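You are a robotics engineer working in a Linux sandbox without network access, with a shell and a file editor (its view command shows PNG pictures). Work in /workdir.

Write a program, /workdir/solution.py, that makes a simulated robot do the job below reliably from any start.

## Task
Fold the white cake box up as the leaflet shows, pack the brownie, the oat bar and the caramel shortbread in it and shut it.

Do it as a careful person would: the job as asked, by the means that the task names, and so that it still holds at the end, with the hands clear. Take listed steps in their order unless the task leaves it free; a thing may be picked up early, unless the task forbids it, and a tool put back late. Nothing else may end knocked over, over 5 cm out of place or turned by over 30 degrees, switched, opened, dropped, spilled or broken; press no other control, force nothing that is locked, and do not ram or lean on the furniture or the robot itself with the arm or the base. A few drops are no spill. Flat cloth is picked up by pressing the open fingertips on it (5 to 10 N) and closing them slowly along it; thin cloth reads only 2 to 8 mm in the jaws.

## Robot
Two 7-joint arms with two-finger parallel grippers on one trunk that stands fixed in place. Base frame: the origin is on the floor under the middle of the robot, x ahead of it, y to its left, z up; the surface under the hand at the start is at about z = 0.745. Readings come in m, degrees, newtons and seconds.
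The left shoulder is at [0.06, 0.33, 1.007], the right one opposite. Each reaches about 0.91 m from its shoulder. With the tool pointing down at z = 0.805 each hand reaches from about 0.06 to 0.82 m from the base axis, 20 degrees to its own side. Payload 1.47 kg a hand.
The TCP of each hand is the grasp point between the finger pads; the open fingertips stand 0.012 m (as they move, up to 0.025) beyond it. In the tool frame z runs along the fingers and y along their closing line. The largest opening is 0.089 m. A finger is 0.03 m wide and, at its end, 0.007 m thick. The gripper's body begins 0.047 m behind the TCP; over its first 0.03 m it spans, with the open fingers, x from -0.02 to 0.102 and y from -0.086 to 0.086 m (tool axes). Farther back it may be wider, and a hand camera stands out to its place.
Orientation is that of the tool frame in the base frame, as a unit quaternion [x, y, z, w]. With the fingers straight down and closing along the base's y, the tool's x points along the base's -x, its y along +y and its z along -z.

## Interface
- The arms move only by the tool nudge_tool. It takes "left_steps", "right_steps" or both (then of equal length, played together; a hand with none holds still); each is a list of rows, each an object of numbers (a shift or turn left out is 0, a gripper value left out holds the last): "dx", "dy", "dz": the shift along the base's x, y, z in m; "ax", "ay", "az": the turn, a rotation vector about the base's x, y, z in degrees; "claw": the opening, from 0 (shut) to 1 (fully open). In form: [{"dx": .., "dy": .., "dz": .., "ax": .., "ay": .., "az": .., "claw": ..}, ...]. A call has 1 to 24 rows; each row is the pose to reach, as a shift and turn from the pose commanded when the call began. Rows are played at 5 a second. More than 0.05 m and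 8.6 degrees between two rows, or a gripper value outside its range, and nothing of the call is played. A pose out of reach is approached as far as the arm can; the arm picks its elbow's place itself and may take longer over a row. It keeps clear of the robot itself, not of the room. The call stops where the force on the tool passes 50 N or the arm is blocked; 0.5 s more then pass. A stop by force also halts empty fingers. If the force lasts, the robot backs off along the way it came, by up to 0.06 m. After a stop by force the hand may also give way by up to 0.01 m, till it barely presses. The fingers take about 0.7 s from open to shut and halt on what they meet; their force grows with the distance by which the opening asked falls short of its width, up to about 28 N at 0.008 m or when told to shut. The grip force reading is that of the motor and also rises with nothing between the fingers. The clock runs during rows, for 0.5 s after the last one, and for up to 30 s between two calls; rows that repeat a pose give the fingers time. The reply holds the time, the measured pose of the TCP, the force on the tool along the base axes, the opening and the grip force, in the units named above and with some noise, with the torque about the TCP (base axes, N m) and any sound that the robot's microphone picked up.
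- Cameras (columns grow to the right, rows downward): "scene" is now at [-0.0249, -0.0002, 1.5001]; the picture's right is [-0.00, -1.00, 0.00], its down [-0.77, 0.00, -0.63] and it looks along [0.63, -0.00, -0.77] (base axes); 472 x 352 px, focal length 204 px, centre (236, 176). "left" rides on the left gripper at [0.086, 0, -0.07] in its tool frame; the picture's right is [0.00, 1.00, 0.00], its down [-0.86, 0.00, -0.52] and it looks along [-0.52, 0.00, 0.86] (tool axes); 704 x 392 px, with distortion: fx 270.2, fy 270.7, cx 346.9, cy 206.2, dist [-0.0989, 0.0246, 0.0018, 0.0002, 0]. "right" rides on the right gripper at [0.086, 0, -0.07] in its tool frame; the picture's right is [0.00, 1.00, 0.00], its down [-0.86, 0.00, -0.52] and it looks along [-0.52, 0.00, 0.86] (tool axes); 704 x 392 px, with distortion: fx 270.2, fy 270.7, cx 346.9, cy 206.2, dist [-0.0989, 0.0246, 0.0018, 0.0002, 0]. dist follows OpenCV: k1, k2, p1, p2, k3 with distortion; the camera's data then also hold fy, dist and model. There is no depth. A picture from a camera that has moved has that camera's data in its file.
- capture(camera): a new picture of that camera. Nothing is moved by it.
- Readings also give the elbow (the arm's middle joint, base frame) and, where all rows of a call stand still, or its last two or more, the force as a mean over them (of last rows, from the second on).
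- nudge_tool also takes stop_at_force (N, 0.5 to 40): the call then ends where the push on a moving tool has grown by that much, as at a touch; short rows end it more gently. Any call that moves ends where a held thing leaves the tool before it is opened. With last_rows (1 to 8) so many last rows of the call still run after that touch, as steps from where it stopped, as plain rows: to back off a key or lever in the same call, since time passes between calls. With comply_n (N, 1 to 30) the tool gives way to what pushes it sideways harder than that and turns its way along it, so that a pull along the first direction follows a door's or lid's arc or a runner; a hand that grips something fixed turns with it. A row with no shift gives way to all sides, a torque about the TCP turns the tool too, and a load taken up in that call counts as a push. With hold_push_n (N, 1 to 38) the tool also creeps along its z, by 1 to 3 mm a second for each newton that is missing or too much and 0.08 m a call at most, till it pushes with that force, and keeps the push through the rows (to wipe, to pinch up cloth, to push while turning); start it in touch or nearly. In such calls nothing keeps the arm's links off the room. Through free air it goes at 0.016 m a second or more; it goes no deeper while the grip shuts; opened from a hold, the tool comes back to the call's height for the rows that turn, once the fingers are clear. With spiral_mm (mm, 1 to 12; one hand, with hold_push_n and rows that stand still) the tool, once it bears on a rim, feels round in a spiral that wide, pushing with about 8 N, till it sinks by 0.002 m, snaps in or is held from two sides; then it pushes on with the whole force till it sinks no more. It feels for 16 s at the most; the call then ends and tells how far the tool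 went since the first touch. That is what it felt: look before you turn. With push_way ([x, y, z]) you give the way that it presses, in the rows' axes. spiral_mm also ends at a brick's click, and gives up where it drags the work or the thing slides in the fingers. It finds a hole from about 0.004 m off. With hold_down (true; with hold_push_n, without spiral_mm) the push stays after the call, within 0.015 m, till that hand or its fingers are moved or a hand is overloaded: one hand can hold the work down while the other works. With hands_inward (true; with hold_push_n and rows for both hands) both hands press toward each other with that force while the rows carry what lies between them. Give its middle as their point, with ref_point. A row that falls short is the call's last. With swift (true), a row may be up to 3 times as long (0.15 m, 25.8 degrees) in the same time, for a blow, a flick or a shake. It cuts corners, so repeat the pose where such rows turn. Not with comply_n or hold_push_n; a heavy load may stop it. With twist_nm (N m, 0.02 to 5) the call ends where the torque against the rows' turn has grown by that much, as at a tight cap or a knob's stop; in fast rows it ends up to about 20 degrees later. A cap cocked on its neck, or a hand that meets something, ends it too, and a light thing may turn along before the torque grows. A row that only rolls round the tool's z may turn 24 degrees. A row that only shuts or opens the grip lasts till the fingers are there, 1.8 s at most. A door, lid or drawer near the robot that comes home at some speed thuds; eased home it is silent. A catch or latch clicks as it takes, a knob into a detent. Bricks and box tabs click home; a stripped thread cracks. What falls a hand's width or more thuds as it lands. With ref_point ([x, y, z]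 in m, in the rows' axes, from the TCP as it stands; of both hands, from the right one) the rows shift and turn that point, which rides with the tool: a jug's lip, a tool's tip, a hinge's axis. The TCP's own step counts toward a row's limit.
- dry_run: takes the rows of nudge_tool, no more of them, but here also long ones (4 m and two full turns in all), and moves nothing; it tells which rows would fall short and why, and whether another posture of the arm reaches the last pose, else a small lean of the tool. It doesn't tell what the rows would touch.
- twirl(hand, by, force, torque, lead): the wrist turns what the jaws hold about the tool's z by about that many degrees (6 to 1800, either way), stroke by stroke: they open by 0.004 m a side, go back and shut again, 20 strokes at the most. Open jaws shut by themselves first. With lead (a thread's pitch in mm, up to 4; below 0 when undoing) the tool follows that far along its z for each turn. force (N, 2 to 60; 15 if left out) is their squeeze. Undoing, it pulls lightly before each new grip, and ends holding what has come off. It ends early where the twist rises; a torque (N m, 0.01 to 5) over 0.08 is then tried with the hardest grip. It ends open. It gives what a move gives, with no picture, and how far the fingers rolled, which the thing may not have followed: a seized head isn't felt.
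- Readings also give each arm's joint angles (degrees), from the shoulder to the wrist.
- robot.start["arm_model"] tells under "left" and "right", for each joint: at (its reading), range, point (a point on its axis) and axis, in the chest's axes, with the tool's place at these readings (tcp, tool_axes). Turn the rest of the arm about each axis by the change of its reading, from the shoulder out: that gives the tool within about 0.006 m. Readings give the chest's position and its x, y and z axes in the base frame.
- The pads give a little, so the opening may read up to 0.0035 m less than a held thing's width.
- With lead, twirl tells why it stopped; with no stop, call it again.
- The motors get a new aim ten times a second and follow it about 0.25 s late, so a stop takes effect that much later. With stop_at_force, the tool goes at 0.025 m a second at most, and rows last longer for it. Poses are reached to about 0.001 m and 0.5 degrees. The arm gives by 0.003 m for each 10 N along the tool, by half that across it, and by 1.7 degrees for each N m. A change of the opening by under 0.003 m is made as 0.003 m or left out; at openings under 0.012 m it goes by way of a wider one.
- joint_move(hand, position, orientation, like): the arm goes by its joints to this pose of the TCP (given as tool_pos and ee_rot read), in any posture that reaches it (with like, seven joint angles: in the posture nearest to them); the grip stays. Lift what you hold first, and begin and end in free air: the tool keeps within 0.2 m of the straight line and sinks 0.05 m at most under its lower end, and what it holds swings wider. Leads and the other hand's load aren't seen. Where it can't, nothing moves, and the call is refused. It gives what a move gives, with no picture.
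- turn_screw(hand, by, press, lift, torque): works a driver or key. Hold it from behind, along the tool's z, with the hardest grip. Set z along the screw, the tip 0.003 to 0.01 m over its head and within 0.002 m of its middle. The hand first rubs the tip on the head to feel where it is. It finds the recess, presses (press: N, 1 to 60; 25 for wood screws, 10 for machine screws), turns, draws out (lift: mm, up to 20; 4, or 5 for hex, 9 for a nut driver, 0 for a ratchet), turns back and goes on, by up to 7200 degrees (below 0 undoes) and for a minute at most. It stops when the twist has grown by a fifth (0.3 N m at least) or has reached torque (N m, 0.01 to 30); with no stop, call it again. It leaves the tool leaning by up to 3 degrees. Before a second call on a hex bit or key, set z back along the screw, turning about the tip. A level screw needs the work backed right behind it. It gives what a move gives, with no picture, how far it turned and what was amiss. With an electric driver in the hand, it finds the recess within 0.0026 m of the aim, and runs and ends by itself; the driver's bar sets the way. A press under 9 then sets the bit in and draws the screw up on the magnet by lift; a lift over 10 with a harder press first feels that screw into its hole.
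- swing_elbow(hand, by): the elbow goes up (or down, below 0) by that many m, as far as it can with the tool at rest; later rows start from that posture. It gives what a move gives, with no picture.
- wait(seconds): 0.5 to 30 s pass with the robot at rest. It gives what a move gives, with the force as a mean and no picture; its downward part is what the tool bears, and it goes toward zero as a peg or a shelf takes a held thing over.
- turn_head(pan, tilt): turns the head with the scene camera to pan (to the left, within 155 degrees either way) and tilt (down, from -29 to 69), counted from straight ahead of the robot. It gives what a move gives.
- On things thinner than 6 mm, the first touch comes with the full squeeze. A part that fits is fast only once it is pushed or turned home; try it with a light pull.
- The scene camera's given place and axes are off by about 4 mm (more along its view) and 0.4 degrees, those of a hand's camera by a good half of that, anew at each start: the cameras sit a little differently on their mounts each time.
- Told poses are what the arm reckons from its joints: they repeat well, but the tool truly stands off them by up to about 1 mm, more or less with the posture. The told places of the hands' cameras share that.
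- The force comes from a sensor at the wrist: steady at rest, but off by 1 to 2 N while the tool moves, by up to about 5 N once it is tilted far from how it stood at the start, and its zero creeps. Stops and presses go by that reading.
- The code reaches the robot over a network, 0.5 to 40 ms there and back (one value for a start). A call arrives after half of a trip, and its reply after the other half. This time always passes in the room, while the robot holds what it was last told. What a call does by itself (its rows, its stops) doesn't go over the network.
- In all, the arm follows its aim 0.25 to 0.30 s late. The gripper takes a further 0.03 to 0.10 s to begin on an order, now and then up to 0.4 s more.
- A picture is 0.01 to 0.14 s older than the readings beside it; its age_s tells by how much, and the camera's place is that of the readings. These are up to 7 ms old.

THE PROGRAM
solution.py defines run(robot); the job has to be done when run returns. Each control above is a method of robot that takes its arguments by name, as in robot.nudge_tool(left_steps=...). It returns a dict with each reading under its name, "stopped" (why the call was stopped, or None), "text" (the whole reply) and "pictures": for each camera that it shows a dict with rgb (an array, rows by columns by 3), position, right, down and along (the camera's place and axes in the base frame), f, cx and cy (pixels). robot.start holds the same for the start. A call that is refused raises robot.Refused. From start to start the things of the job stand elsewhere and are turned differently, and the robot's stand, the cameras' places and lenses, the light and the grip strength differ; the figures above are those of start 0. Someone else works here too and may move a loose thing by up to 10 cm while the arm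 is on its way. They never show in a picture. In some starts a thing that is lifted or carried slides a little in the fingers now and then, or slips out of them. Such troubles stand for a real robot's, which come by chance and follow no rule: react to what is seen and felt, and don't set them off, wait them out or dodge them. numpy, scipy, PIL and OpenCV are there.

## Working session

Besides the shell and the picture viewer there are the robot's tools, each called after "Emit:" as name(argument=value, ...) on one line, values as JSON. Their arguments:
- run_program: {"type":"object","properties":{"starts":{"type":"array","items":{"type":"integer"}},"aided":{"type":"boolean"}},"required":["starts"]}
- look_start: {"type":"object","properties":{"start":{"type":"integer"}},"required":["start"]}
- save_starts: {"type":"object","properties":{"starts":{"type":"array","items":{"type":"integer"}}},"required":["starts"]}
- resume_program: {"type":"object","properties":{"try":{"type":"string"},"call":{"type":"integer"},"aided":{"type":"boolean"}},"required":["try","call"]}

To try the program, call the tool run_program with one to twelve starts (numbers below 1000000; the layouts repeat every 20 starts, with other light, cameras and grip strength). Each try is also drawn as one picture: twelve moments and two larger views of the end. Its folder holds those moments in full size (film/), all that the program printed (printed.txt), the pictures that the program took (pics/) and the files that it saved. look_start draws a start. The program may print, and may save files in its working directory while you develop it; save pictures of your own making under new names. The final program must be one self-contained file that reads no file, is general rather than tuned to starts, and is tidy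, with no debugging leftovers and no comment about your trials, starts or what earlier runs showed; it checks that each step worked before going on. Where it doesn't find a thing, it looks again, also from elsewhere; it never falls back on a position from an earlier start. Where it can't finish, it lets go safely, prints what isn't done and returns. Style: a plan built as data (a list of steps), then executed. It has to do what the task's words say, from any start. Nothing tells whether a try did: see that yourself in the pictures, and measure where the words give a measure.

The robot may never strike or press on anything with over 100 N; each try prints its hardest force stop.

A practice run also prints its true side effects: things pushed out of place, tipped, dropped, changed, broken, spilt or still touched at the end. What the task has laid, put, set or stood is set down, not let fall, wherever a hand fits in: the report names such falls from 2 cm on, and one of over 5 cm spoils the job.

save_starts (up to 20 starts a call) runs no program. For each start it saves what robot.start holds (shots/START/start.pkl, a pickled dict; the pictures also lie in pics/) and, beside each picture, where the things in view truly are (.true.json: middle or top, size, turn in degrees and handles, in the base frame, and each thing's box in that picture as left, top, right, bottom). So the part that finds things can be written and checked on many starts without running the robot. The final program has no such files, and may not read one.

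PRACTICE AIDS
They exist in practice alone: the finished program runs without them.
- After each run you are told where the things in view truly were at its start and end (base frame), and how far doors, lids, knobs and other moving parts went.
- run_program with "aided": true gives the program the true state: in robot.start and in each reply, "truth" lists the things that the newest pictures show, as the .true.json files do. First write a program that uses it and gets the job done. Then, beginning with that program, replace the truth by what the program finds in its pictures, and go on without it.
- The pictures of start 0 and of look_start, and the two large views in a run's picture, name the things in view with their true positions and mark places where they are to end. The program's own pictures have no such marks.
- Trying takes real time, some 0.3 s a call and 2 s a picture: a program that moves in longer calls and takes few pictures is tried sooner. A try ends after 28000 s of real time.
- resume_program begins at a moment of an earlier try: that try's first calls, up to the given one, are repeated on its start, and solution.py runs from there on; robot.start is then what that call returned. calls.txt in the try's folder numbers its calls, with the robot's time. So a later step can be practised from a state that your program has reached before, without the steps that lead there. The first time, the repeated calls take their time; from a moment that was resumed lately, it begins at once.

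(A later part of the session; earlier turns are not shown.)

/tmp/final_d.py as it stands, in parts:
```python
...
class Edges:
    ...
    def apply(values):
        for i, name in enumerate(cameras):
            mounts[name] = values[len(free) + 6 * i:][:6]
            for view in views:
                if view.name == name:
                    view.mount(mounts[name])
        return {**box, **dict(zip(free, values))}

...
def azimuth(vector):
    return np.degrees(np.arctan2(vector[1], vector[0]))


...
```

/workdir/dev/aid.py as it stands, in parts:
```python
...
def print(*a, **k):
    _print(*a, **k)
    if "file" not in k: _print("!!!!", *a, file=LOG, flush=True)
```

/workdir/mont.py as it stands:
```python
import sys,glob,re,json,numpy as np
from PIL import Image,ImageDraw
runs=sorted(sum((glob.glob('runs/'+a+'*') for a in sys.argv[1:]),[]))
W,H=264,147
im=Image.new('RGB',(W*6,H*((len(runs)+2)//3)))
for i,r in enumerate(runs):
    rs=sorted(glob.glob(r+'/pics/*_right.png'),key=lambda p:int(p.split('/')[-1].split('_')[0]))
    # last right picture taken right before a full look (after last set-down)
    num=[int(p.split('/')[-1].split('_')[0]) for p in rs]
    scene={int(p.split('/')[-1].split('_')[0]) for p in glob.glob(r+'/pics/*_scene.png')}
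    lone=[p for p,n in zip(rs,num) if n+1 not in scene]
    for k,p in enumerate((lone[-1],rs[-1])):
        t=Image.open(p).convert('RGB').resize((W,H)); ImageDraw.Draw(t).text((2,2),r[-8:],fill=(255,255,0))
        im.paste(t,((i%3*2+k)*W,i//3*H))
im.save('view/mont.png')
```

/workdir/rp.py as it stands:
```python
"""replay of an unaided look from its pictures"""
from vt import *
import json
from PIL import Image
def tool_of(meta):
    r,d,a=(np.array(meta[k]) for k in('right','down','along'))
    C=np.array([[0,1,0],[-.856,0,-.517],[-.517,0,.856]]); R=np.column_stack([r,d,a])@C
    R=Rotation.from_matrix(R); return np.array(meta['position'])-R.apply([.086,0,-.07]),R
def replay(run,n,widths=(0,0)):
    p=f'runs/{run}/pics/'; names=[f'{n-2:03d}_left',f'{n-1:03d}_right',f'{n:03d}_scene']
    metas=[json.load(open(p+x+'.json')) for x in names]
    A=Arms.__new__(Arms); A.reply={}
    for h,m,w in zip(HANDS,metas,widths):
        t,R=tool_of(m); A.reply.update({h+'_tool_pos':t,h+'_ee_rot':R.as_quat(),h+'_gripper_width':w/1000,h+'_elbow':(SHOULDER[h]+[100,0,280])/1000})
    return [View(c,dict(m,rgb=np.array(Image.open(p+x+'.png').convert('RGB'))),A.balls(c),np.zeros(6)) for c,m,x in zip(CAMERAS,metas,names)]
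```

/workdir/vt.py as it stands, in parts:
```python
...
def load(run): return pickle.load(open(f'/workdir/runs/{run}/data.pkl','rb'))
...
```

View /workdir/view/mont.png

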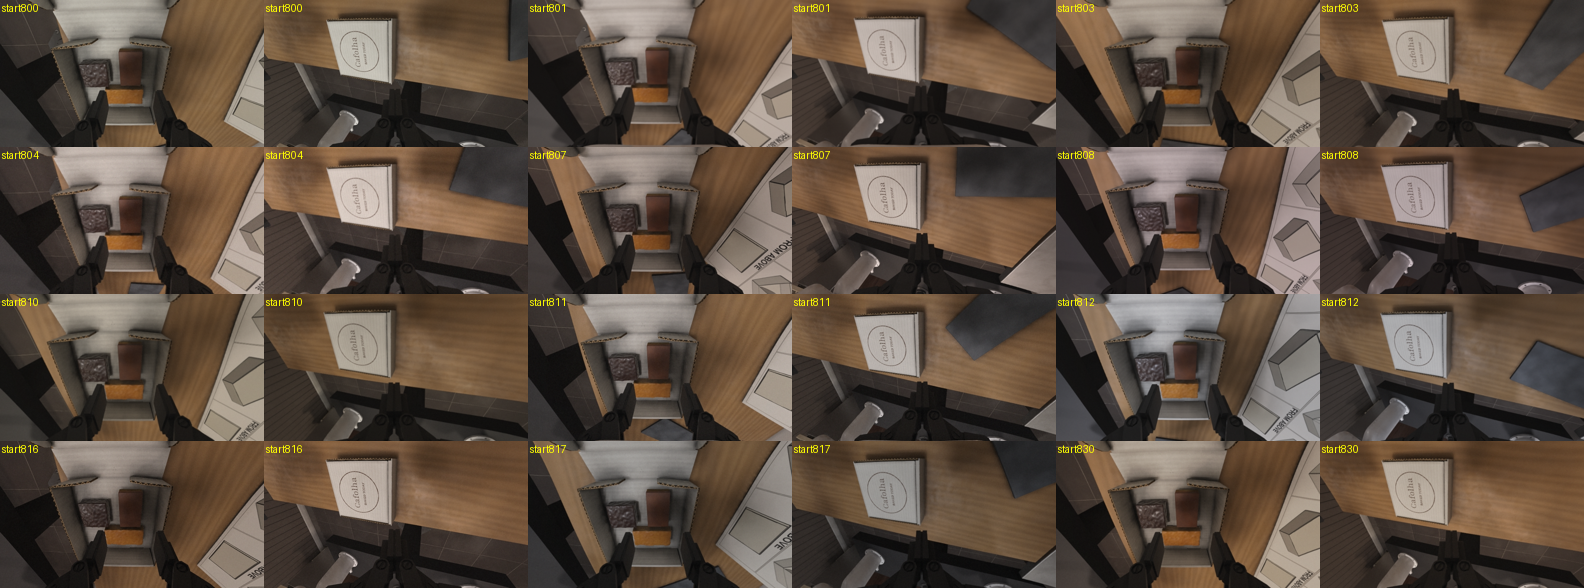

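```bash
cd /workdir && python3 - <<'E'
from rp import *
import glob
fs=sorted(glob.glob('runs/095_start812/pics/*_right.json'))[-34:-12]
ims=[]
for f in fs:
    t,R=tool_of(json.load(open(f))); z=R.apply([0,0,1]); c=R.apply([1,0,0])
    print(f.split('/')[-1][:3],(t*1000).round(),'lean',round(np.degrees(np.arccos(-z[2]))),'az',round(azimuth(c)),end=' | ')
    im=cv2.resize(cv2.imread(f[:-4]+'png'),(256,143)); cv2.putText(im,f.split('/')[-1][:3],(2,14),0,0.5,(0,255,255),1); ims.append(im)
cv2.imwrite('view/b812.png',np.vstack([np.hstack(ims[i:i+6]) for i in (0,6,12)]))
E
```

```text
445 [ 521. -200.  984.] lean 0 az 0 | 448 [ 393. -374.  852.] lean 0 az -4 | 450 [ 396. -374.  811.] lean 0 az -8 | 453 [ 394. -342.  851.] lean 0 az 82 | 455 [ 393. -346.  811.] lean 0 az 81 | 463 [416.  -9. 843.] lean 0 az 3 | 473 [ 394. -346.  871.] lean 0 az 81 | 478 [ 395. -346.  991.] lean 0 az 81 | 482 [ 600. -200.  985.] lean 26 az 0 | 484 [ 520. -201.  985.] lean 0 az 0 | 486 [ 520. -200.  985.] lean 0 az 0 | 489 [ 398. -338.  851.] lean 0 az -90 | 491 [ 396. -342.  811.] lean 0 az -98 | 499 [416.  -9. 841.] lean 0 az 3 | 508 [406. 176. 867.] lean 0 az 3 | 510 [406. 176. 867.] lean 0 az 3 | 514 [ 600. -199.  985.] lean 26 az 0 | 516 [ 521. -199.  984.] lean 0 az 0 | 518 [ 521. -199.  984.] lean 0 az 0 | 521 [ 414. -286.  853.] lean 0 az -14 | 523 [ 413. -285.  813.] lean 0 az -14 | 531 [474.  -5. 844.] lean 0 az 3 | 
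```

View /workdir/view/b812.png

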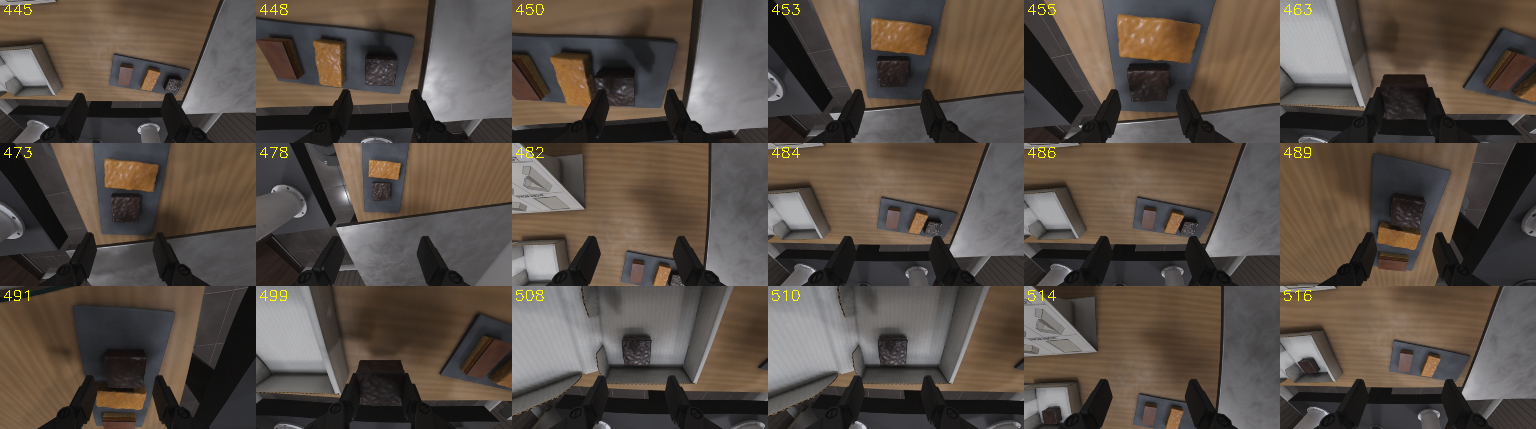

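Emit:
run_program(starts=[802,805,806,809,813,814,815,818,819])

```text
start 802: the program ran to its end; ended at 737 s after 454 calls; force stops 0; side effects: none; picture: runs/096_start802/film.png
truly, at the start (base frame, m): white cake box middle [0.518, 0.151, 0.746], turned -1.0 degrees; brownie middle [0.614, -0.191, 0.765], turned 131.0 degrees; white cake box inside top [0.518, 0.153, 0.748], turned -1.0 degrees; oat bar middle [0.542, -0.245, 0.764], turned 124.0 degrees; caramel shortbread middle [0.469, -0.299, 0.764], turned 129.0 degrees; white cake box left side middle [0.406, 0.154, 0.746], turned to 0.0 degrees (shut 90.0, open 0.0); white cake box left front ear middle [0.403, 0.036, 0.746], turned to -0.0 degrees (shut 90.0, open 0.0); white cake box front wall middle [0.515, 0.034, 0.746], turned to -0.0 degrees (shut 90.0, open 0.0); white cake box wall top middle [0.515, 0.005, 0.746], turned to -0.0 degrees (shut 90.0, open 0.0); serving slate middle [0.542, -0.245, 0.749], turned 127.0 degrees; white cake box inner wall middle [0.514, -0.023, 0.746], turned to 0.0 degrees (shut 90.0, open 0.0); white cake box left back ear middle [0.408, 0.27, 0.746], turned to 0.0 degrees (shut 90.0, open 0.0); white cake box back wall middle [0.52, 0.269, 0.746], turned to -0.0 degrees (shut 90.0, open 0.0); white cake box right side middle [0.63, 0.149, 0.746], turned to 0.0 degrees (shut 90.0, open 0.0); white cake box right front ear middle [0.627, 0.032, 0.746], turned to -0.0 degrees (shut 90.0, open 0.0); white cake box right back ear middle [0.632, 0.266, 0.746], turned to 0.0 degrees (shut 90.0, open 0.0)
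truly, at the end (base frame, m): white cake box middle [0.481, 0.149, 0.746], turned 0.0 degrees; white cake box wall top middle [0.481, 0.061, 0.798], turned to 78.6 degrees (shut 90.0, open 0.0); white cake box lid flap middle [0.481, 0.068, 0.776], turned to 89.8 degrees (shut 90.0, open 0.0); white cake box front wall middle [0.481, 0.057, 0.772], turned to 89.6 degrees (shut 90.0, open 0.0); white cake box back wall middle [0.482, 0.241, 0.772], turned to 89.9 degrees (shut 90.0, open 0.0); white cake box inner wall middle [0.481, 0.064, 0.774], turned to 100.4 degrees (shut 90.0, open 0.0); white cake box right front ear middle [0.538, 0.06, 0.772], turned to 89.6 degrees (shut 90.0, open 0.0); white cake box right back ear middle [0.54, 0.237, 0.772], turned to 89.6 degrees (shut 90.0, open 0.0); white cake box lid middle [0.481, 0.154, 0.797], turned to 90.4 degrees (shut 90.0, open 0.0); white cake box left lid wing middle [0.4, 0.151, 0.777], turned to 90.8 degrees (shut 90.0, open 0.0); white cake box right lid wing middle [0.563, 0.15, 0.777], turned to 91.0 degrees (shut 90.0, open 0.0); white cake box right side middle [0.568, 0.149, 0.772], turned to 89.2 degrees (shut 90.0, open 0.0); white cake box left side middle [0.394, 0.15, 0.772], turned to 89.2 degrees (shut 90.0, open 0.0); serving slate middle [0.542, -0.245, 0.749], turned 127.0 degrees; cake box leaflet middle [0.856, 0.161, 0.878], turned -94.0 degrees
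truly, parts that move: white cake box left side turns from 90 (shut) to 0 (open) degrees: 0 at the start, 0 to 161.3 on the way, 89.2 at the end; white cake box left front ear turns from 90 (shut) to 0 (open) degrees: -0 at the start, -78.9 to 157.4 on the way, 89.6 at the end; white cake box front wall turns from 90 (shut) to 0 (open) degrees: -0 at the start, -0.1 to 90.6 on the way, 89.6 at the end; white cake box wall top turns from 90 (shut) to 0 (open) degrees: -0 at the start, -0 to 80.8 on the way, 78.6 at the end; white cake box inner wall turns from 90 (shut) to 0 (open) degrees: 0 at the start, 0 to 126 on the way, 100.4 at the end; white cake box left back ear turns from 90 (shut) to 0 (open) degrees: 0 at the start, -78.9 to 156.6 on the way, 89.6 at the end; white cake box back wall turns from 90 (shut) to 0 (open) degrees: -0 at the start, -0.6 to 90.5 on the way, 89.9 at the end; white cake box right side turns from 90 (shut) to 0 (open) degrees: 0 at the start, 0 to 160.8 on the way, 89.2 at the end
The cakes are packed and the box is shut.

start 805: the program ran to its end; ended at 747 s after 487 calls; force stops 0; side effects: none; picture: runs/096_start805/film.png
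truly, at the start (base frame, m): white cake box middle [0.513, 0.194, 0.746], turned -4.0 degrees; brownie middle [0.553, -0.257, 0.765], turned 11.0 degrees; white cake box inside top [0.513, 0.196, 0.748], turned -4.0 degrees; oat bar middle [0.543, -0.167, 0.764], turned 4.0 degrees; caramel shortbread middle [0.532, -0.078, 0.764], turned 9.0 degrees; white cake box left side middle [0.401, 0.202, 0.746], turned to 0.0 degrees (shut 90.0, open 0.0); white cake box left front ear middle [0.393, 0.084, 0.746], turned to -0.0 degrees (shut 90.0, open 0.0); white cake box front wall middle [0.505, 0.077, 0.746], turned to -0.0 degrees (shut 90.0, open 0.0); white cake box wall top middle [0.503, 0.048, 0.746], turned to -0.0 degrees (shut 90.0, open 0.0); white cake box inner wall middle [0.501, 0.02, 0.746], turned to 0.0 degrees (shut 90.0, open 0.0); white cake box left back ear middle [0.41, 0.318, 0.746], turned to 0.0 degrees (shut 90.0, open 0.0); white cake box back wall middle [0.521, 0.311, 0.746], turned to -0.0 degrees (shut 90.0, open 0.0); white cake box right side middle [0.625, 0.186, 0.746], turned to 0.0 degrees (shut 90.0, open 0.0); white cake box right front ear middle [0.617, 0.069, 0.746], turned to -0.0 degrees (shut 90.0, open 0.0); serving slate middle [0.543, -0.167, 0.749], turned 7.0 degrees; white cake box right back ear middle [0.633, 0.303, 0.746], turned to 0.0 degrees (shut 90.0, open 0.0)
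truly, at the end (base frame, m): white cake box middle [0.484, 0.16, 0.746], turned 0.0 degrees; white cake box wall top middle [0.485, 0.072, 0.798], turned to 82.6 degrees (shut 90.0, open 0.0); white cake box lid flap middle [0.484, 0.079, 0.775], turned to 89.8 degrees (shut 90.0, open 0.0); white cake box front wall middle [0.485, 0.068, 0.772], turned to 89.5 degrees (shut 90.0, open 0.0); white cake box back wall middle [0.483, 0.252, 0.772], turned to 90.0 degrees (shut 90.0, open 0.0); white cake box inner wall middle [0.484, 0.075, 0.773], turned to 96.6 degrees (shut 90.0, open 0.0); white cake box right front ear middle [0.542, 0.072, 0.772], turned to 89.6 degrees (shut 90.0, open 0.0); white cake box right back ear middle [0.542, 0.249, 0.772], turned to 89.6 degrees (shut 90.0, open 0.0); white cake box lid middle [0.484, 0.165, 0.797], turned to 90.3 degrees (shut 90.0, open 0.0); white cake box left lid wing middle [0.402, 0.161, 0.777], turned to 90.6 degrees (shut 90.0, open 0.0); white cake box right lid wing middle [0.566, 0.162, 0.777], turned to 90.2 degrees (shut 90.0, open 0.0); white cake box left side middle [0.397, 0.16, 0.772], turned to 89.2 degrees (shut 90.0, open 0.0); white cake box right side middle [0.571, 0.161, 0.772], turned to 89.2 degrees (shut 90.0, open 0.0); serving slate middle [0.543, -0.167, 0.749], turned 7.0 degrees
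truly, parts that move: white cake box left side turns from 90 (shut) to 0 (open) degrees: 0 at the start, -1.1 to 161.2 on the way, 89.2 at the end; white cake box left front ear turns from 90 (shut) to 0 (open) degrees: -0 at the start, -78.2 to 158.3 on the way, 89.6 at the end; white cake box front wall turns from 90 (shut) to 0 (open) degrees: -0 at the start, -0.1 to 90.6 on the way, 89.5 at the end; white cake box wall top turns from 90 (shut) to 0 (open) degrees: -0 at the start, -0 to 84.7 on the way, 82.6 at the end; white cake box inner wall turns from 90 (shut) to 0 (open) degrees: 0 at the start, 0 to 124.9 on the way, 96.6 at the end; white cake box left back ear turns from 90 (shut) to 0 (open) degrees: 0 at the start, -78.2 to 157.1 on the way, 89.6 at the end; white cake box back wall turns from 90 (shut) to 0 (open) degrees: -0 at the start, -0.5 to 90.5 on the way, 90 at the end; white cake box right side turns from 90 (shut) to 0 (open) degrees: 0 at the start, 0 to 160.7 on the way, 89.2 at the end
The cakes are packed and the box is shut.

start 806: the program ran to its end; ended at 807 s after 512 calls; force stops 0; side effects: none; picture: runs/096_start806/film.png
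truly, at the start (base frame, m): white cake box middle [0.463, 0.082, 0.746], turned 8.0 degrees; brownie middle [0.655, -0.241, 0.765], turned -70.0 degrees; white cake box inside top [0.463, 0.084, 0.748], turned 8.0 degrees; oat bar middle [0.742, -0.217, 0.764], turned -77.0 degrees; caramel shortbread middle [0.828, -0.193, 0.764], turned -72.0 degrees; white cake box back wall middle [0.447, 0.198, 0.746], turned to -0.0 degrees (shut 90.0, open 0.0); white cake box left side middle [0.352, 0.067, 0.746], turned to 0.0 degrees (shut 90.0, open 0.0); white cake box right side middle [0.574, 0.098, 0.746], turned to 0.0 degrees (shut 90.0, open 0.0); white cake box left back ear middle [0.336, 0.182, 0.746], turned to 0.0 degrees (shut 90.0, open 0.0); white cake box right back ear middle [0.558, 0.213, 0.746], turned to 0.0 degrees (shut 90.0, open 0.0); white cake box front wall middle [0.479, -0.034, 0.746], turned to -0.0 degrees (shut 90.0, open 0.0); white cake box wall top middle [0.483, -0.063, 0.746], turned to -0.0 degrees (shut 90.0, open 0.0); white cake box left front ear middle [0.368, -0.05, 0.746], turned to -0.0 degrees (shut 90.0, open 0.0); white cake box lid middle [0.431, 0.309, 0.746], turned to 0.0 degrees (shut 90.0, open 0.0); white cake box right front ear middle [0.59, -0.019, 0.746], turned to -0.0 degrees (shut 90.0, open 0.0); white cake box inner wall middle [0.487, -0.091, 0.746], turned to 0.0 degrees (shut 90.0, open 0.0)
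truly, at the end (base frame, m): white cake box middle [0.466, 0.145, 0.746], turned 0.0 degrees; white cake box wall top middle [0.466, 0.056, 0.798], turned to 78.1 degrees (shut 90.0, open 0.0); white cake box front wall middle [0.466, 0.053, 0.772], turned to 89.6 degrees (shut 90.0, open 0.0); white cake box lid flap middle [0.466, 0.064, 0.775], turned to 89.8 degrees (shut 90.0, open 0.0); white cake box inner wall middle [0.466, 0.06, 0.774], turned to 101.0 degrees (shut 90.0, open 0.0); white cake box back wall middle [0.465, 0.236, 0.772], turned to 90.0 degrees (shut 90.0, open 0.0); white cake box right front ear middle [0.524, 0.057, 0.772], turned to 89.6 degrees (shut 90.0, open 0.0); white cake box right back ear middle [0.524, 0.234, 0.772], turned to 89.6 degrees (shut 90.0, open 0.0); white cake box lid middle [0.466, 0.15, 0.797], turned to 90.4 degrees (shut 90.0, open 0.0); white cake box left lid wing middle [0.384, 0.146, 0.777], turned to 90.5 degrees (shut 90.0, open 0.0); white cake box right lid wing middle [0.548, 0.147, 0.777], turned to 90.1 degrees (shut 90.0, open 0.0); white cake box left side middle [0.379, 0.144, 0.772], turned to 89.2 degrees (shut 90.0, open 0.0); white cake box right side middle [0.553, 0.145, 0.772], turned to 89.2 degrees (shut 90.0, open 0.0); cake box leaflet middle [0.763, 0.206, 0.878], turned -88.0 degrees; serving slate middle [0.742, -0.217, 0.749], turned -74.0 degrees
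truly, parts that move: white cake box back wall turns from 90 (shut) to 0 (open) degrees: -0 at the start, -0.4 to 90.5 on the way, 90 at the end; white cake box left side turns from 90 (shut) to 0 (open) degrees: 0 at the start, 0 to 161.3 on the way, 89.2 at the end; white cake box right side turns from 90 (shut) to 0 (open) degrees: 0 at the start, 0 to 160.8 on the way, 89.2 at the end; white cake box left back ear turns from 90 (shut) to 0 (open) degrees: 0 at the start, -78.9 to 156.9 on the way, 89.6 at the end; white cake box right back ear turns from 90 (shut) to 0 (open) degrees: 0 at the start, -76.8 to 90 on the way, 89.6 at the end; white cake box front wall turns from 90 (shut) to 0 (open) degrees: -0 at the start, -0.1 to 90.6 on the way, 89.6 at the end; white cake box wall top turns from 90 (shut) to 0 (open) degrees: -0 at the start, -0 to 80.3 on the way, 78.1 at the end; white cake box left front ear turns from 90 (shut) to 0 (open) degrees: -0 at the start, -78.9 to 155.2 on the way, 89.8 at the end
pack the oat bar: the oat bar has slipped out of the fingers
The cakes are packed and the box is shut.

start 809: the program ran to its end; ended at 727 s after 450 calls; force stops 0; side effects: none; picture: runs/096_start809/film.png
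truly, at the start (base frame, m): white cake box middle [0.45, 0.085, 0.746], turned 1.0 degrees; brownie middle [0.52, -0.225, 0.765], turned -96.0 degrees; white cake box inside top [0.45, 0.087, 0.748], turned 1.0 degrees; oat bar middle [0.609, -0.241, 0.764], turned -103.0 degrees; caramel shortbread middle [0.697, -0.258, 0.764], turned -98.0 degrees; white cake box back wall middle [0.448, 0.202, 0.746], turned to -0.0 degrees (shut 90.0, open 0.0); white cake box left side middle [0.338, 0.083, 0.746], turned to -0.0 degrees (shut 90.0, open 0.0); white cake box right side middle [0.563, 0.087, 0.746], turned to 0.0 degrees (shut 90.0, open 0.0); white cake box left back ear middle [0.336, 0.2, 0.746], turned to 0.0 degrees (shut 90.0, open 0.0); white cake box right back ear middle [0.56, 0.204, 0.746], turned to 0.0 degrees (shut 90.0, open 0.0); white cake box front wall middle [0.453, -0.032, 0.746], turned to -0.0 degrees (shut 90.0, open 0.0); white cake box wall top middle [0.453, -0.061, 0.746], turned to -0.0 degrees (shut 90.0, open 0.0); white cake box left front ear middle [0.341, -0.035, 0.746], turned to -0.0 degrees (shut 90.0, open 0.0); white cake box right front ear middle [0.565, -0.03, 0.746], turned to -0.0 degrees (shut 90.0, open 0.0); white cake box lid middle [0.446, 0.314, 0.746], turned to 0.0 degrees (shut 90.0, open 0.0); white cake box inner wall middle [0.454, -0.09, 0.746], turned to 0.0 degrees (shut 90.0, open 0.0)
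truly, at the end (base frame, m): white cake box middle [0.492, 0.142, 0.746], turned 0.0 degrees; white cake box wall top middle [0.492, 0.054, 0.798], turned to 77.4 degrees (shut 90.0, open 0.0); white cake box back wall middle [0.492, 0.234, 0.772], turned to 89.9 degrees (shut 90.0, open 0.0); white cake box front wall middle [0.492, 0.051, 0.772], turned to 89.6 degrees (shut 90.0, open 0.0); white cake box lid flap middle [0.492, 0.061, 0.775], turned to 89.8 degrees (shut 90.0, open 0.0); white cake box inner wall middle [0.492, 0.058, 0.774], turned to 101.6 degrees (shut 90.0, open 0.0); white cake box right back ear middle [0.55, 0.231, 0.772], turned to 89.6 degrees (shut 90.0, open 0.0); white cake box right front ear middle [0.55, 0.054, 0.772], turned to 89.6 degrees (shut 90.0, open 0.0); white cake box lid middle [0.492, 0.147, 0.797], turned to 90.4 degrees (shut 90.0, open 0.0); white cake box left lid wing middle [0.41, 0.144, 0.777], turned to 90.6 degrees (shut 90.0, open 0.0); white cake box right lid wing middle [0.574, 0.144, 0.777], turned to 91.0 degrees (shut 90.0, open 0.0); white cake box left side middle [0.405, 0.142, 0.772], turned to 89.2 degrees (shut 90.0, open 0.0); white cake box right side middle [0.579, 0.143, 0.772], turned to 89.2 degrees (shut 90.0, open 0.0); serving slate middle [0.609, -0.241, 0.749], turned -100.0 degrees; cake box leaflet middle [0.843, 0.228, 0.878], turned -88.0 degrees
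truly, parts that move: white cake box back wall turns from 90 (shut) to 0 (open) degrees: -0 at the start, -0.6 to 90.5 on the way, 89.9 at the end; white cake box left side turns from 90 (shut) to 0 (open) degrees: -0 at the start, -0 to 161.3 on the way, 89.2 at the end; white cake box right side turns from 90 (shut) to 0 (open) degrees: 0 at the start, 0 to 160.7 on the way, 89.2 at the end; white cake box left back ear turns from 90 (shut) to 0 (open) degrees: 0 at the start, -78.6 to 157 on the way, 90.1 at the end; white cake box right back ear turns from 90 (shut) to 0 (open) degrees: 0 at the start, -76.5 to 90.1 on the way, 89.6 at the end; white cake box front wall turns from 90 (shut) to 0 (open) degrees: -0 at the start, -0.1 to 90.6 on the way, 89.6 at the end; white cake box wall top turns from 90 (shut) to 0 (open) degrees: -0 at the start, -0 to 79.6 on the way, 77.4 at the end; white cake box left front ear turns from 90 (shut) to 0 (open) degrees: -0 at the start, -78.6 to 156.7 on the way, 89.8 at the end
The cakes are packed and the box is shut.

start 813: the program ran to its end; ended at 777 s after 453 calls; force stops 0; side effects: none; picture: runs/096_start813/film.png
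truly, at the start (base frame, m): white cake box middle [0.467, 0.101, 0.746], turned 11.0 degrees; brownie middle [0.746, -0.17, 0.765], turned 98.0 degrees; white cake box inside top [0.466, 0.103, 0.748], turned 11.0 degrees; oat bar middle [0.657, -0.177, 0.764], turned 91.0 degrees; caramel shortbread middle [0.567, -0.183, 0.764], turned 96.0 degrees; white cake box back wall middle [0.445, 0.216, 0.746], turned to -0.0 degrees (shut 90.0, open 0.0); white cake box left back ear middle [0.335, 0.195, 0.746], turned to 0.0 degrees (shut 90.0, open 0.0); white cake box left side middle [0.356, 0.08, 0.746], turned to 0.0 degrees (shut 90.0, open 0.0); white cake box right back ear middle [0.555, 0.237, 0.746], turned to 0.0 degrees (shut 90.0, open 0.0); white cake box inner wall middle [0.499, -0.07, 0.746], turned to -0.0 degrees (shut 90.0, open 0.0); white cake box right side middle [0.577, 0.122, 0.746], turned to 0.0 degrees (shut 90.0, open 0.0); white cake box lid middle [0.424, 0.326, 0.746], turned to 0.0 degrees (shut 90.0, open 0.0); white cake box left front ear middle [0.378, -0.035, 0.746], turned to -0.0 degrees (shut 90.0, open 0.0); white cake box wall top middle [0.494, -0.042, 0.746], turned to -0.0 degrees (shut 90.0, open 0.0); white cake box left lid wing middle [0.323, 0.311, 0.746], turned to 0.0 degrees (shut 90.0, open 0.0); white cake box front wall middle [0.488, -0.014, 0.746], turned to -0.0 degrees (shut 90.0, open 0.0)
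truly, at the end (base frame, m): white cake box middle [0.495, 0.152, 0.746], turned 0.0 degrees; white cake box wall top middle [0.495, 0.063, 0.798], turned to 79.6 degrees (shut 90.0, open 0.0); white cake box front wall middle [0.495, 0.06, 0.772], turned to 89.5 degrees (shut 90.0, open 0.0); white cake box back wall middle [0.494, 0.243, 0.772], turned to 90.0 degrees (shut 90.0, open 0.0); white cake box lid flap middle [0.495, 0.07, 0.775], turned to 89.7 degrees (shut 90.0, open 0.0); white cake box inner wall middle [0.495, 0.067, 0.774], turned to 99.5 degrees (shut 90.0, open 0.0); white cake box right front ear middle [0.553, 0.064, 0.772], turned to 89.6 degrees (shut 90.0, open 0.0); white cake box right back ear middle [0.553, 0.24, 0.772], turned to 89.6 degrees (shut 90.0, open 0.0); white cake box lid middle [0.495, 0.157, 0.797], turned to 90.5 degrees (shut 90.0, open 0.0); white cake box left lid wing middle [0.413, 0.153, 0.777], turned to 90.1 degrees (shut 90.0, open 0.0); white cake box right lid wing middle [0.577, 0.154, 0.777], turned to 90.0 degrees (shut 90.0, open 0.0); white cake box left side middle [0.408, 0.151, 0.772], turned to 89.2 degrees (shut 90.0, open 0.0); white cake box right side middle [0.582, 0.152, 0.772], turned to 89.2 degrees (shut 90.0, open 0.0); serving slate middle [0.657, -0.177, 0.749], turned 94.0 degrees; cake box leaflet middle [0.846, 0.223, 0.878], turned -98.0 degrees
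truly, parts that move: white cake box back wall turns from 90 (shut) to 0 (open) degrees: -0 at the start, -0.7 to 90.5 on the way, 90 at the end; white cake box left back ear turns from 90 (shut) to 0 (open) degrees: 0 at the start, -78.3 to 155.9 on the way, 89.6 at the end; white cake box left side turns from 90 (shut) to 0 (open) degrees: 0 at the start, 0 to 161.2 on the way, 89.2 at the end; white cake box right back ear turns from 90 (shut) to 0 (open) degrees: 0 at the start, -76.6 to 90.1 on the way, 89.6 at the end; white cake box inner wall turns from 90 (shut) to 0 (open) degrees: -0 at the start, -0 to 124 on the way, 99.5 at the end; white cake box right side turns from 90 (shut) to 0 (open) degrees: 0 at the start, 0 to 160.6 on the way, 89.2 at the end; white cake box lid turns from 90 (shut) to 0 (open) degrees: 0 at the start, -0.3 to 90.5 on the way, 90.5 at the end; white cake box left front ear turns from 90 (shut) to 0 (open) degrees: -0 at the start, -78.4 to 156.2 on the way, 89.6 at the end
The cakes are packed and the box is shut.

start 814: the program ran to its end; ended at 777 s after 479 calls; force stops 0; side effects: none; picture: runs/096_start814/film.png
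truly, at the start (base frame, m): white cake box middle [0.442, 0.145, 0.746], turned 1.0 degrees; brownie middle [0.635, -0.179, 0.765], turned -31.0 degrees; white cake box inside top [0.442, 0.147, 0.748], turned 1.0 degrees; oat bar middle [0.687, -0.105, 0.764], turned -38.0 degrees; caramel shortbread middle [0.738, -0.031, 0.764], turned -33.0 degrees; white cake box back wall middle [0.439, 0.262, 0.746], turned to -0.0 degrees (shut 90.0, open 0.0); white cake box left side middle [0.33, 0.142, 0.746], turned to -0.0 degrees (shut 90.0, open 0.0); serving slate middle [0.687, -0.105, 0.749], turned -35.0 degrees; white cake box right side middle [0.554, 0.148, 0.746], turned to 0.0 degrees (shut 90.0, open 0.0); white cake box left back ear middle [0.327, 0.259, 0.746], turned to 0.0 degrees (shut 90.0, open 0.0); white cake box front wall middle [0.445, 0.028, 0.746], turned to -0.0 degrees (shut 90.0, open 0.0); white cake box right back ear middle [0.551, 0.265, 0.746], turned to 0.0 degrees (shut 90.0, open 0.0); white cake box wall top middle [0.446, -0.001, 0.746], turned to -0.0 degrees (shut 90.0, open 0.0); white cake box left front ear middle [0.333, 0.025, 0.746], turned to -0.0 degrees (shut 90.0, open 0.0); white cake box inner wall middle [0.447, -0.029, 0.746], turned to 0.0 degrees (shut 90.0, open 0.0); white cake box right front ear middle [0.557, 0.031, 0.746], turned to -0.0 degrees (shut 90.0, open 0.0)
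truly, at the end (base frame, m): white cake box middle [0.477, 0.145, 0.746], turned 2.0 degrees; white cake box wall top middle [0.481, 0.057, 0.798], turned to 79.2 degrees (shut 90.0, open 0.0); white cake box back wall middle [0.473, 0.237, 0.772], turned to 90.0 degrees (shut 90.0, open 0.0); white cake box front wall middle [0.481, 0.054, 0.772], turned to 89.5 degrees (shut 90.0, open 0.0); white cake box lid flap middle [0.48, 0.064, 0.775], turned to 89.8 degrees (shut 90.0, open 0.0); white cake box inner wall middle [0.48, 0.061, 0.774], turned to 99.9 degrees (shut 90.0, open 0.0); white cake box right front ear middle [0.538, 0.06, 0.772], turned to 89.6 degrees (shut 90.0, open 0.0); white cake box right back ear middle [0.531, 0.236, 0.772], turned to 89.6 degrees (shut 90.0, open 0.0); white cake box lid middle [0.477, 0.15, 0.797], turned to 90.4 degrees (shut 90.0, open 0.0); white cake box left lid wing middle [0.395, 0.144, 0.777], turned to 90.6 degrees (shut 90.0, open 0.0); white cake box right lid wing middle [0.558, 0.151, 0.777], turned to 92.0 degrees (shut 90.0, open 0.0); white cake box left side middle [0.39, 0.142, 0.772], turned to 89.2 degrees (shut 90.0, open 0.0); white cake box right side middle [0.564, 0.149, 0.772], turned to 89.2 degrees (shut 90.0, open 0.0); serving slate middle [0.687, -0.105, 0.749], turned -35.0 degrees; cake box leaflet middle [0.804, 0.383, 0.878], turned -92.0 degrees
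truly, parts that move: white cake box back wall turns from 90 (shut) to 0 (open) degrees: -0 at the start, -0.6 to 90.5 on the way, 90 at the end; white cake box left side turns from 90 (shut) to 0 (open) degrees: -0 at the start, -0 to 161.2 on the way, 89.2 at the end; white cake box right side turns from 90 (shut) to 0 (open) degrees: 0 at the start, 0 to 160.8 on the way, 89.2 at the end; white cake box left back ear turns from 90 (shut) to 0 (open) degrees: 0 at the start, -78.4 to 155.4 on the way, 89.6 at the end; white cake box front wall turns from 90 (shut) to 0 (open) degrees: -0 at the start, -0.1 to 90.6 on the way, 89.5 at the end; white cake box right back ear turns from 90 (shut) to 0 (open) degrees: 0 at the start, -76.9 to 90.1 on the way, 89.6 at the end; white cake box wall top turns from 90 (shut) to 0 (open) degrees: -0 at the start, -0 to 81.2 on the way, 79.2 at the end; white cake box left front ear turns from 90 (shut) to 0 (open) degrees: -0 at the start, -78.4 to 156.2 on the way, 89.7 at the end
The cakes are packed and the box is shut.

start 815: the program ran to its end; ended at 746 s after 456 calls; force stops 0; side effects: none; picture: runs/096_start815/film.png
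truly, at the start (base frame, m): white cake box middle [0.495, 0.09, 0.746], turned -15.0 degrees; brownie middle [0.773, -0.32, 0.765], turned 43.0 degrees; white cake box inside top [0.496, 0.092, 0.748], turned -15.0 degrees; oat bar middle [0.716, -0.251, 0.764], turned 36.0 degrees; caramel shortbread middle [0.659, -0.181, 0.764], turned 41.0 degrees; white cake box left side middle [0.387, 0.12, 0.746], turned to 0.0 degrees (shut 90.0, open 0.0); white cake box left back ear middle [0.418, 0.232, 0.746], turned to 0.0 degrees (shut 90.0, open 0.0); white cake box back wall middle [0.526, 0.203, 0.746], turned to -0.0 degrees (shut 90.0, open 0.0); white cake box left front ear middle [0.356, 0.006, 0.746], turned to -0.0 degrees (shut 90.0, open 0.0); white cake box front wall middle [0.464, -0.023, 0.746], turned to -0.0 degrees (shut 90.0, open 0.0); white cake box right side middle [0.603, 0.06, 0.746], turned to 0.0 degrees (shut 90.0, open 0.0); white cake box wall top middle [0.456, -0.051, 0.746], turned to -0.0 degrees (shut 90.0, open 0.0); white cake box right back ear middle [0.634, 0.173, 0.746], turned to 0.0 degrees (shut 90.0, open 0.0); white cake box left lid wing middle [0.459, 0.341, 0.746], turned to 0.0 degrees (shut 90.0, open 0.0); white cake box lid middle [0.556, 0.311, 0.746], turned to 0.0 degrees (shut 90.0, open 0.0); white cake box inner wall middle [0.449, -0.078, 0.746], turned to 0.0 degrees (shut 90.0, open 0.0)
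truly, at the end (base frame, m): white cake box middle [0.493, 0.157, 0.746], turned 1.0 degrees; white cake box wall top middle [0.494, 0.068, 0.798], turned to 77.9 degrees (shut 90.0, open 0.0); white cake box lid flap middle [0.494, 0.076, 0.776], turned to 90.0 degrees (shut 90.0, open 0.0); white cake box front wall middle [0.494, 0.065, 0.772], turned to 89.6 degrees (shut 90.0, open 0.0); white cake box back wall middle [0.492, 0.249, 0.772], turned to 90.0 degrees (shut 90.0, open 0.0); white cake box inner wall middle [0.494, 0.072, 0.774], turned to 101.1 degrees (shut 90.0, open 0.0); white cake box right front ear middle [0.552, 0.069, 0.772], turned to 89.6 degrees (shut 90.0, open 0.0); white cake box right back ear middle [0.551, 0.246, 0.772], turned to 89.6 degrees (shut 90.0, open 0.0); white cake box lid middle [0.493, 0.162, 0.797], turned to 90.2 degrees (shut 90.0, open 0.0); white cake box left lid wing middle [0.412, 0.158, 0.777], turned to 91.8 degrees (shut 90.0, open 0.0); white cake box right lid wing middle [0.575, 0.16, 0.777], turned to 90.7 degrees (shut 90.0, open 0.0); white cake box right side middle [0.58, 0.158, 0.772], turned to 89.2 degrees (shut 90.0, open 0.0); white cake box left side middle [0.406, 0.156, 0.772], turned to 89.2 degrees (shut 90.0, open 0.0); cake box leaflet middle [0.831, 0.207, 0.878], turned -88.0 degrees; serving slate middle [0.716, -0.251, 0.749], turned 39.0 degrees
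truly, parts that move: white cake box left side turns from 90 (shut) to 0 (open) degrees: 0 at the start, 0 to 161.3 on the way, 89.2 at the end; white cake box left back ear turns from 90 (shut) to 0 (open) degrees: 0 at the start, -78.6 to 156.9 on the way, 90 at the end; white cake box back wall turns from 90 (shut) to 0 (open) degrees: -0 at the start, -0.5 to 90.5 on the way, 90 at the end; white cake box left front ear turns from 90 (shut) to 0 (open) degrees: -0 at the start, -78.6 to 156.5 on the way, 89.6 at the end; white cake box front wall turns from 90 (shut) to 0 (open) degrees: -0 at the start, -0 to 90.5 on the way, 89.6 at the end; white cake box right side turns from 90 (shut) to 0 (open) degrees: 0 at the start, 0 to 160.8 on the way, 89.2 at the end; white cake box wall top turns from 90 (shut) to 0 (open) degrees: -0 at the start, -0 to 79.9 on the way, 77.9 at the end; white cake box right back ear turns from 90 (shut) to 0 (open) degrees: 0 at the start, -77.1 to 90.1 on the way, 89.6 at the end
The cakes are packed and the box is shut.

start 818: the program ran to its end; ended at 811 s after 502 calls; force stops 0; side effects: none; picture: runs/096_start818/film.png
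truly, at the start (base frame, m): white cake box middle [0.53, 0.135, 0.746], turned 11.0 degrees; brownie middle [0.585, -0.178, 0.765], turned -158.0 degrees; white cake box inside top [0.529, 0.137, 0.748], turned 11.0 degrees; oat bar middle [0.613, -0.264, 0.764], turned -165.0 degrees; caramel shortbread middle [0.641, -0.349, 0.764], turned -160.0 degrees; white cake box left side middle [0.419, 0.114, 0.746], turned to 0.0 degrees (shut 90.0, open 0.0); white cake box front wall middle [0.551, 0.02, 0.746], turned to -0.0 degrees (shut 90.0, open 0.0); white cake box left front ear middle [0.441, -0.001, 0.746], turned to -0.0 degrees (shut 90.0, open 0.0); white cake box wall top middle [0.557, -0.008, 0.746], turned to -0.0 degrees (shut 90.0, open 0.0); white cake box back wall middle [0.508, 0.25, 0.746], turned to -0.0 degrees (shut 90.0, open 0.0); white cake box left back ear middle [0.398, 0.229, 0.746], turned to 0.0 degrees (shut 90.0, open 0.0); white cake box right side middle [0.64, 0.156, 0.746], turned to 0.0 degrees (shut 90.0, open 0.0); white cake box inner wall middle [0.562, -0.036, 0.746], turned to 0.0 degrees (shut 90.0, open 0.0); white cake box right front ear middle [0.661, 0.04, 0.746], turned to -0.0 degrees (shut 90.0, open 0.0); white cake box right back ear middle [0.618, 0.271, 0.746], turned to 0.0 degrees (shut 90.0, open 0.0); white cake box lid middle [0.487, 0.361, 0.746], turned to 0.0 degrees (shut 90.0, open 0.0)
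truly, at the end (base frame, m): white cake box middle [0.482, 0.144, 0.746], turned 1.0 degrees; white cake box wall top middle [0.483, 0.055, 0.798], turned to 77.7 degrees (shut 90.0, open 0.0); white cake box front wall middle [0.483, 0.052, 0.772], turned to 89.6 degrees (shut 90.0, open 0.0); white cake box inner wall middle [0.483, 0.059, 0.774], turned to 101.4 degrees (shut 90.0, open 0.0); white cake box lid flap middle [0.483, 0.062, 0.774], turned to 89.3 degrees (shut 90.0, open 0.0); white cake box back wall middle [0.481, 0.235, 0.772], turned to 89.7 degrees (shut 90.0, open 0.0); white cake box right front ear middle [0.541, 0.056, 0.772], turned to 89.6 degrees (shut 90.0, open 0.0); white cake box right back ear middle [0.539, 0.233, 0.772], turned to 89.6 degrees (shut 90.0, open 0.0); white cake box lid middle [0.482, 0.149, 0.797], turned to 90.9 degrees (shut 90.0, open 0.0); white cake box left lid wing middle [0.4, 0.144, 0.777], turned to 90.6 degrees (shut 90.0, open 0.0); white cake box right lid wing middle [0.563, 0.147, 0.777], turned to 92.2 degrees (shut 90.0, open 0.0); white cake box left side middle [0.395, 0.142, 0.772], turned to 89.3 degrees (shut 90.0, open 0.0); white cake box right side middle [0.569, 0.145, 0.772], turned to 89.3 degrees (shut 90.0, open 0.0); serving slate middle [0.613, -0.264, 0.749], turned -162.0 degrees; cake box leaflet middle [0.833, 0.1, 0.878], turned -91.0 degrees
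truly, parts that move: white cake box left side turns from 90 (shut) to 0 (open) degrees: 0 at the start, 0 to 161.4 on the way, 89.3 at the end; white cake box front wall turns from 90 (shut) to 0 (open) degrees: -0 at the start, -0.1 to 90.6 on the way, 89.6 at the end; white cake box left front ear turns from 90 (shut) to 0 (open) degrees: -0 at the start, -78.9 to 157.8 on the way, 89.6 at the end; white cake box wall top turns from 90 (shut) to 0 (open) degrees: -0 at the start, -0 to 79.7 on the way, 77.7 at the end; white cake box back wall turns from 90 (shut) to 0 (open) degrees: -0 at the start, -0.7 to 90.5 on the way, 89.7 at the end; white cake box left back ear turns from 90 (shut) to 0 (open) degrees: 0 at the start, -78.8 to 156.6 on the way, 89.6 at the end; white cake box right side turns from 90 (shut) to 0 (open) degrees: 0 at the start, 0 to 160.5 on the way, 89.3 at the end; white cake box inner wall turns from 90 (shut) to 0 (open) degrees: 0 at the start, 0 to 124.7 on the way, 101.4 at the end
pack the caramel shortbread: the caramel shortbread meets something on its way
The cakes are packed and the box is shut.

start 819: the program ran to its end; ended at 783 s after 493 calls; force stops 0; side effects: none; picture: runs/096_start819/film.png
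truly, at the start (base frame, m): white cake box middle [0.458, 0.224, 0.746], turned 4.0 degrees; brownie middle [0.45, -0.25, 0.765], turned 9.0 degrees; white cake box inside top [0.458, 0.225, 0.748], turned 4.0 degrees; oat bar middle [0.442, -0.16, 0.764], turned 2.0 degrees; caramel shortbread middle [0.435, -0.07, 0.764], turned 7.0 degrees; serving slate middle [0.442, -0.16, 0.749], turned 5.0 degrees; white cake box left side middle [0.347, 0.215, 0.746], turned to 0.0 degrees (shut 90.0, open 0.0); white cake box front wall middle [0.467, 0.107, 0.746], turned to -0.0 degrees (shut 90.0, open 0.0); white cake box left front ear middle [0.356, 0.098, 0.746], turned to -0.0 degrees (shut 90.0, open 0.0); white cake box wall top middle [0.47, 0.078, 0.746], turned to -0.0 degrees (shut 90.0, open 0.0); white cake box inner wall middle [0.472, 0.049, 0.746], turned to 0.0 degrees (shut 90.0, open 0.0); white cake box right side middle [0.57, 0.232, 0.746], turned to 0.0 degrees (shut 90.0, open 0.0); white cake box back wall middle [0.449, 0.34, 0.746], turned to -0.0 degrees (shut 90.0, open 0.0); white cake box left back ear middle [0.338, 0.331, 0.746], turned to 0.0 degrees (shut 90.0, open 0.0); white cake box right front ear middle [0.579, 0.115, 0.746], turned to -0.0 degrees (shut 90.0, open 0.0); white cake box right back ear middle [0.561, 0.348, 0.746], turned to 0.0 degrees (shut 90.0, open 0.0)
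truly, at the end (base frame, m): white cake box middle [0.455, 0.151, 0.746], turned 3.0 degrees; white cake box wall top middle [0.459, 0.063, 0.798], turned to 80.7 degrees (shut 90.0, open 0.0); white cake box lid flap middle [0.458, 0.07, 0.776], turned to 90.1 degrees (shut 90.0, open 0.0); white cake box back wall middle [0.45, 0.243, 0.772], turned to 90.0 degrees (shut 90.0, open 0.0); white cake box front wall middle [0.459, 0.059, 0.772], turned to 89.5 degrees (shut 90.0, open 0.0); white cake box inner wall middle [0.458, 0.066, 0.773], turned to 98.4 degrees (shut 90.0, open 0.0); white cake box right front ear middle [0.516, 0.065, 0.772], turned to 89.6 degrees (shut 90.0, open 0.0); white cake box right back ear middle [0.509, 0.242, 0.772], turned to 89.6 degrees (shut 90.0, open 0.0); white cake box lid middle [0.454, 0.156, 0.798], turned to 90.0 degrees (shut 90.0, open 0.0); white cake box left lid wing middle [0.373, 0.149, 0.778], turned to 90.8 degrees (shut 90.0, open 0.0); white cake box right lid wing middle [0.536, 0.156, 0.778], turned to 91.5 degrees (shut 90.0, open 0.0); white cake box left side middle [0.368, 0.147, 0.772], turned to 89.2 degrees (shut 90.0, open 0.0); white cake box right side middle [0.541, 0.155, 0.772], turned to 89.2 degrees (shut 90.0, open 0.0); serving slate middle [0.442, -0.16, 0.749], turned 5.0 degrees; cake box leaflet middle [0.758, 0.328, 0.878], turned -81.0 degrees
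truly, parts that move: white cake box left side turns from 90 (shut) to 0 (open) degrees: 0 at the start, 0 to 161.3 on the way, 89.2 at the end; white cake box front wall turns from 90 (shut) to 0 (open) degrees: -0 at the start, -0 to 90.6 on the way, 89.5 at the end; white cake box left front ear turns from 90 (shut) to 0 (open) degrees: -0 at the start, -78.6 to 156.9 on the way, 89.6 at the end; white cake box wall top turns from 90 (shut) to 0 (open) degrees: -0 at the start, -0 to 82.9 on the way, 80.7 at the end; white cake box inner wall turns from 90 (shut) to 0 (open) degrees: 0 at the start, 0 to 126.2 on the way, 98.4 at the end; white cake box right side turns from 90 (shut) to 0 (open) degrees: 0 at the start, 0 to 160.8 on the way, 89.2 at the end; white cake box back wall turns from 90 (shut) to 0 (open) degrees: -0 at the start, -1.2 to 90.5 on the way, 90 at the end; white cake box left back ear turns from 90 (shut) to 0 (open) degrees: 0 at the start, -78.6 to 156.4 on the way, 89.6 at the end
The cakes are packed and the box is shut.
```

```bash
cd /workdir; python3 mont.py 096_; python3 - <<'E'
import cv2,glob,numpy as np
m=cv2.imread('view/mont.png'); rows=[m]
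for r,a in (('806',-28),('818',-21)):
    fs=sorted(glob.glob(f'runs/096_start{r}/pics/*_right.png'))[a:][:12]; ims=[]
    for f in fs:
        im=cv2.resize(cv2.imread(f),(m.shape[1]//6,147)); cv2.putText(im,r+':'+f.split('/')[-1][:3],(2,14),0,0.5,(255,255,0),1); ims.append(im)
    rows+=[np.hstack(ims[:6]),np.hstack(ims[6:])]
w=min(r.shape[1] for r in rows); cv2.imwrite('view/m096.png',np.vstack([r[:,:w] for r in rows]))
E
cmp solution.py /tmp/final_d.py && echo same; grep -n "open(\|pickle\|truth\|import " solution.py
```

```text
same
7:import re
8:from collections import namedtuple
9:from contextlib import suppress
10:from itertools import product
12:import cv2
13:import numpy as np
14:from scipy.spatial.transform import Rotation
15:from scipy.special import softmax
```

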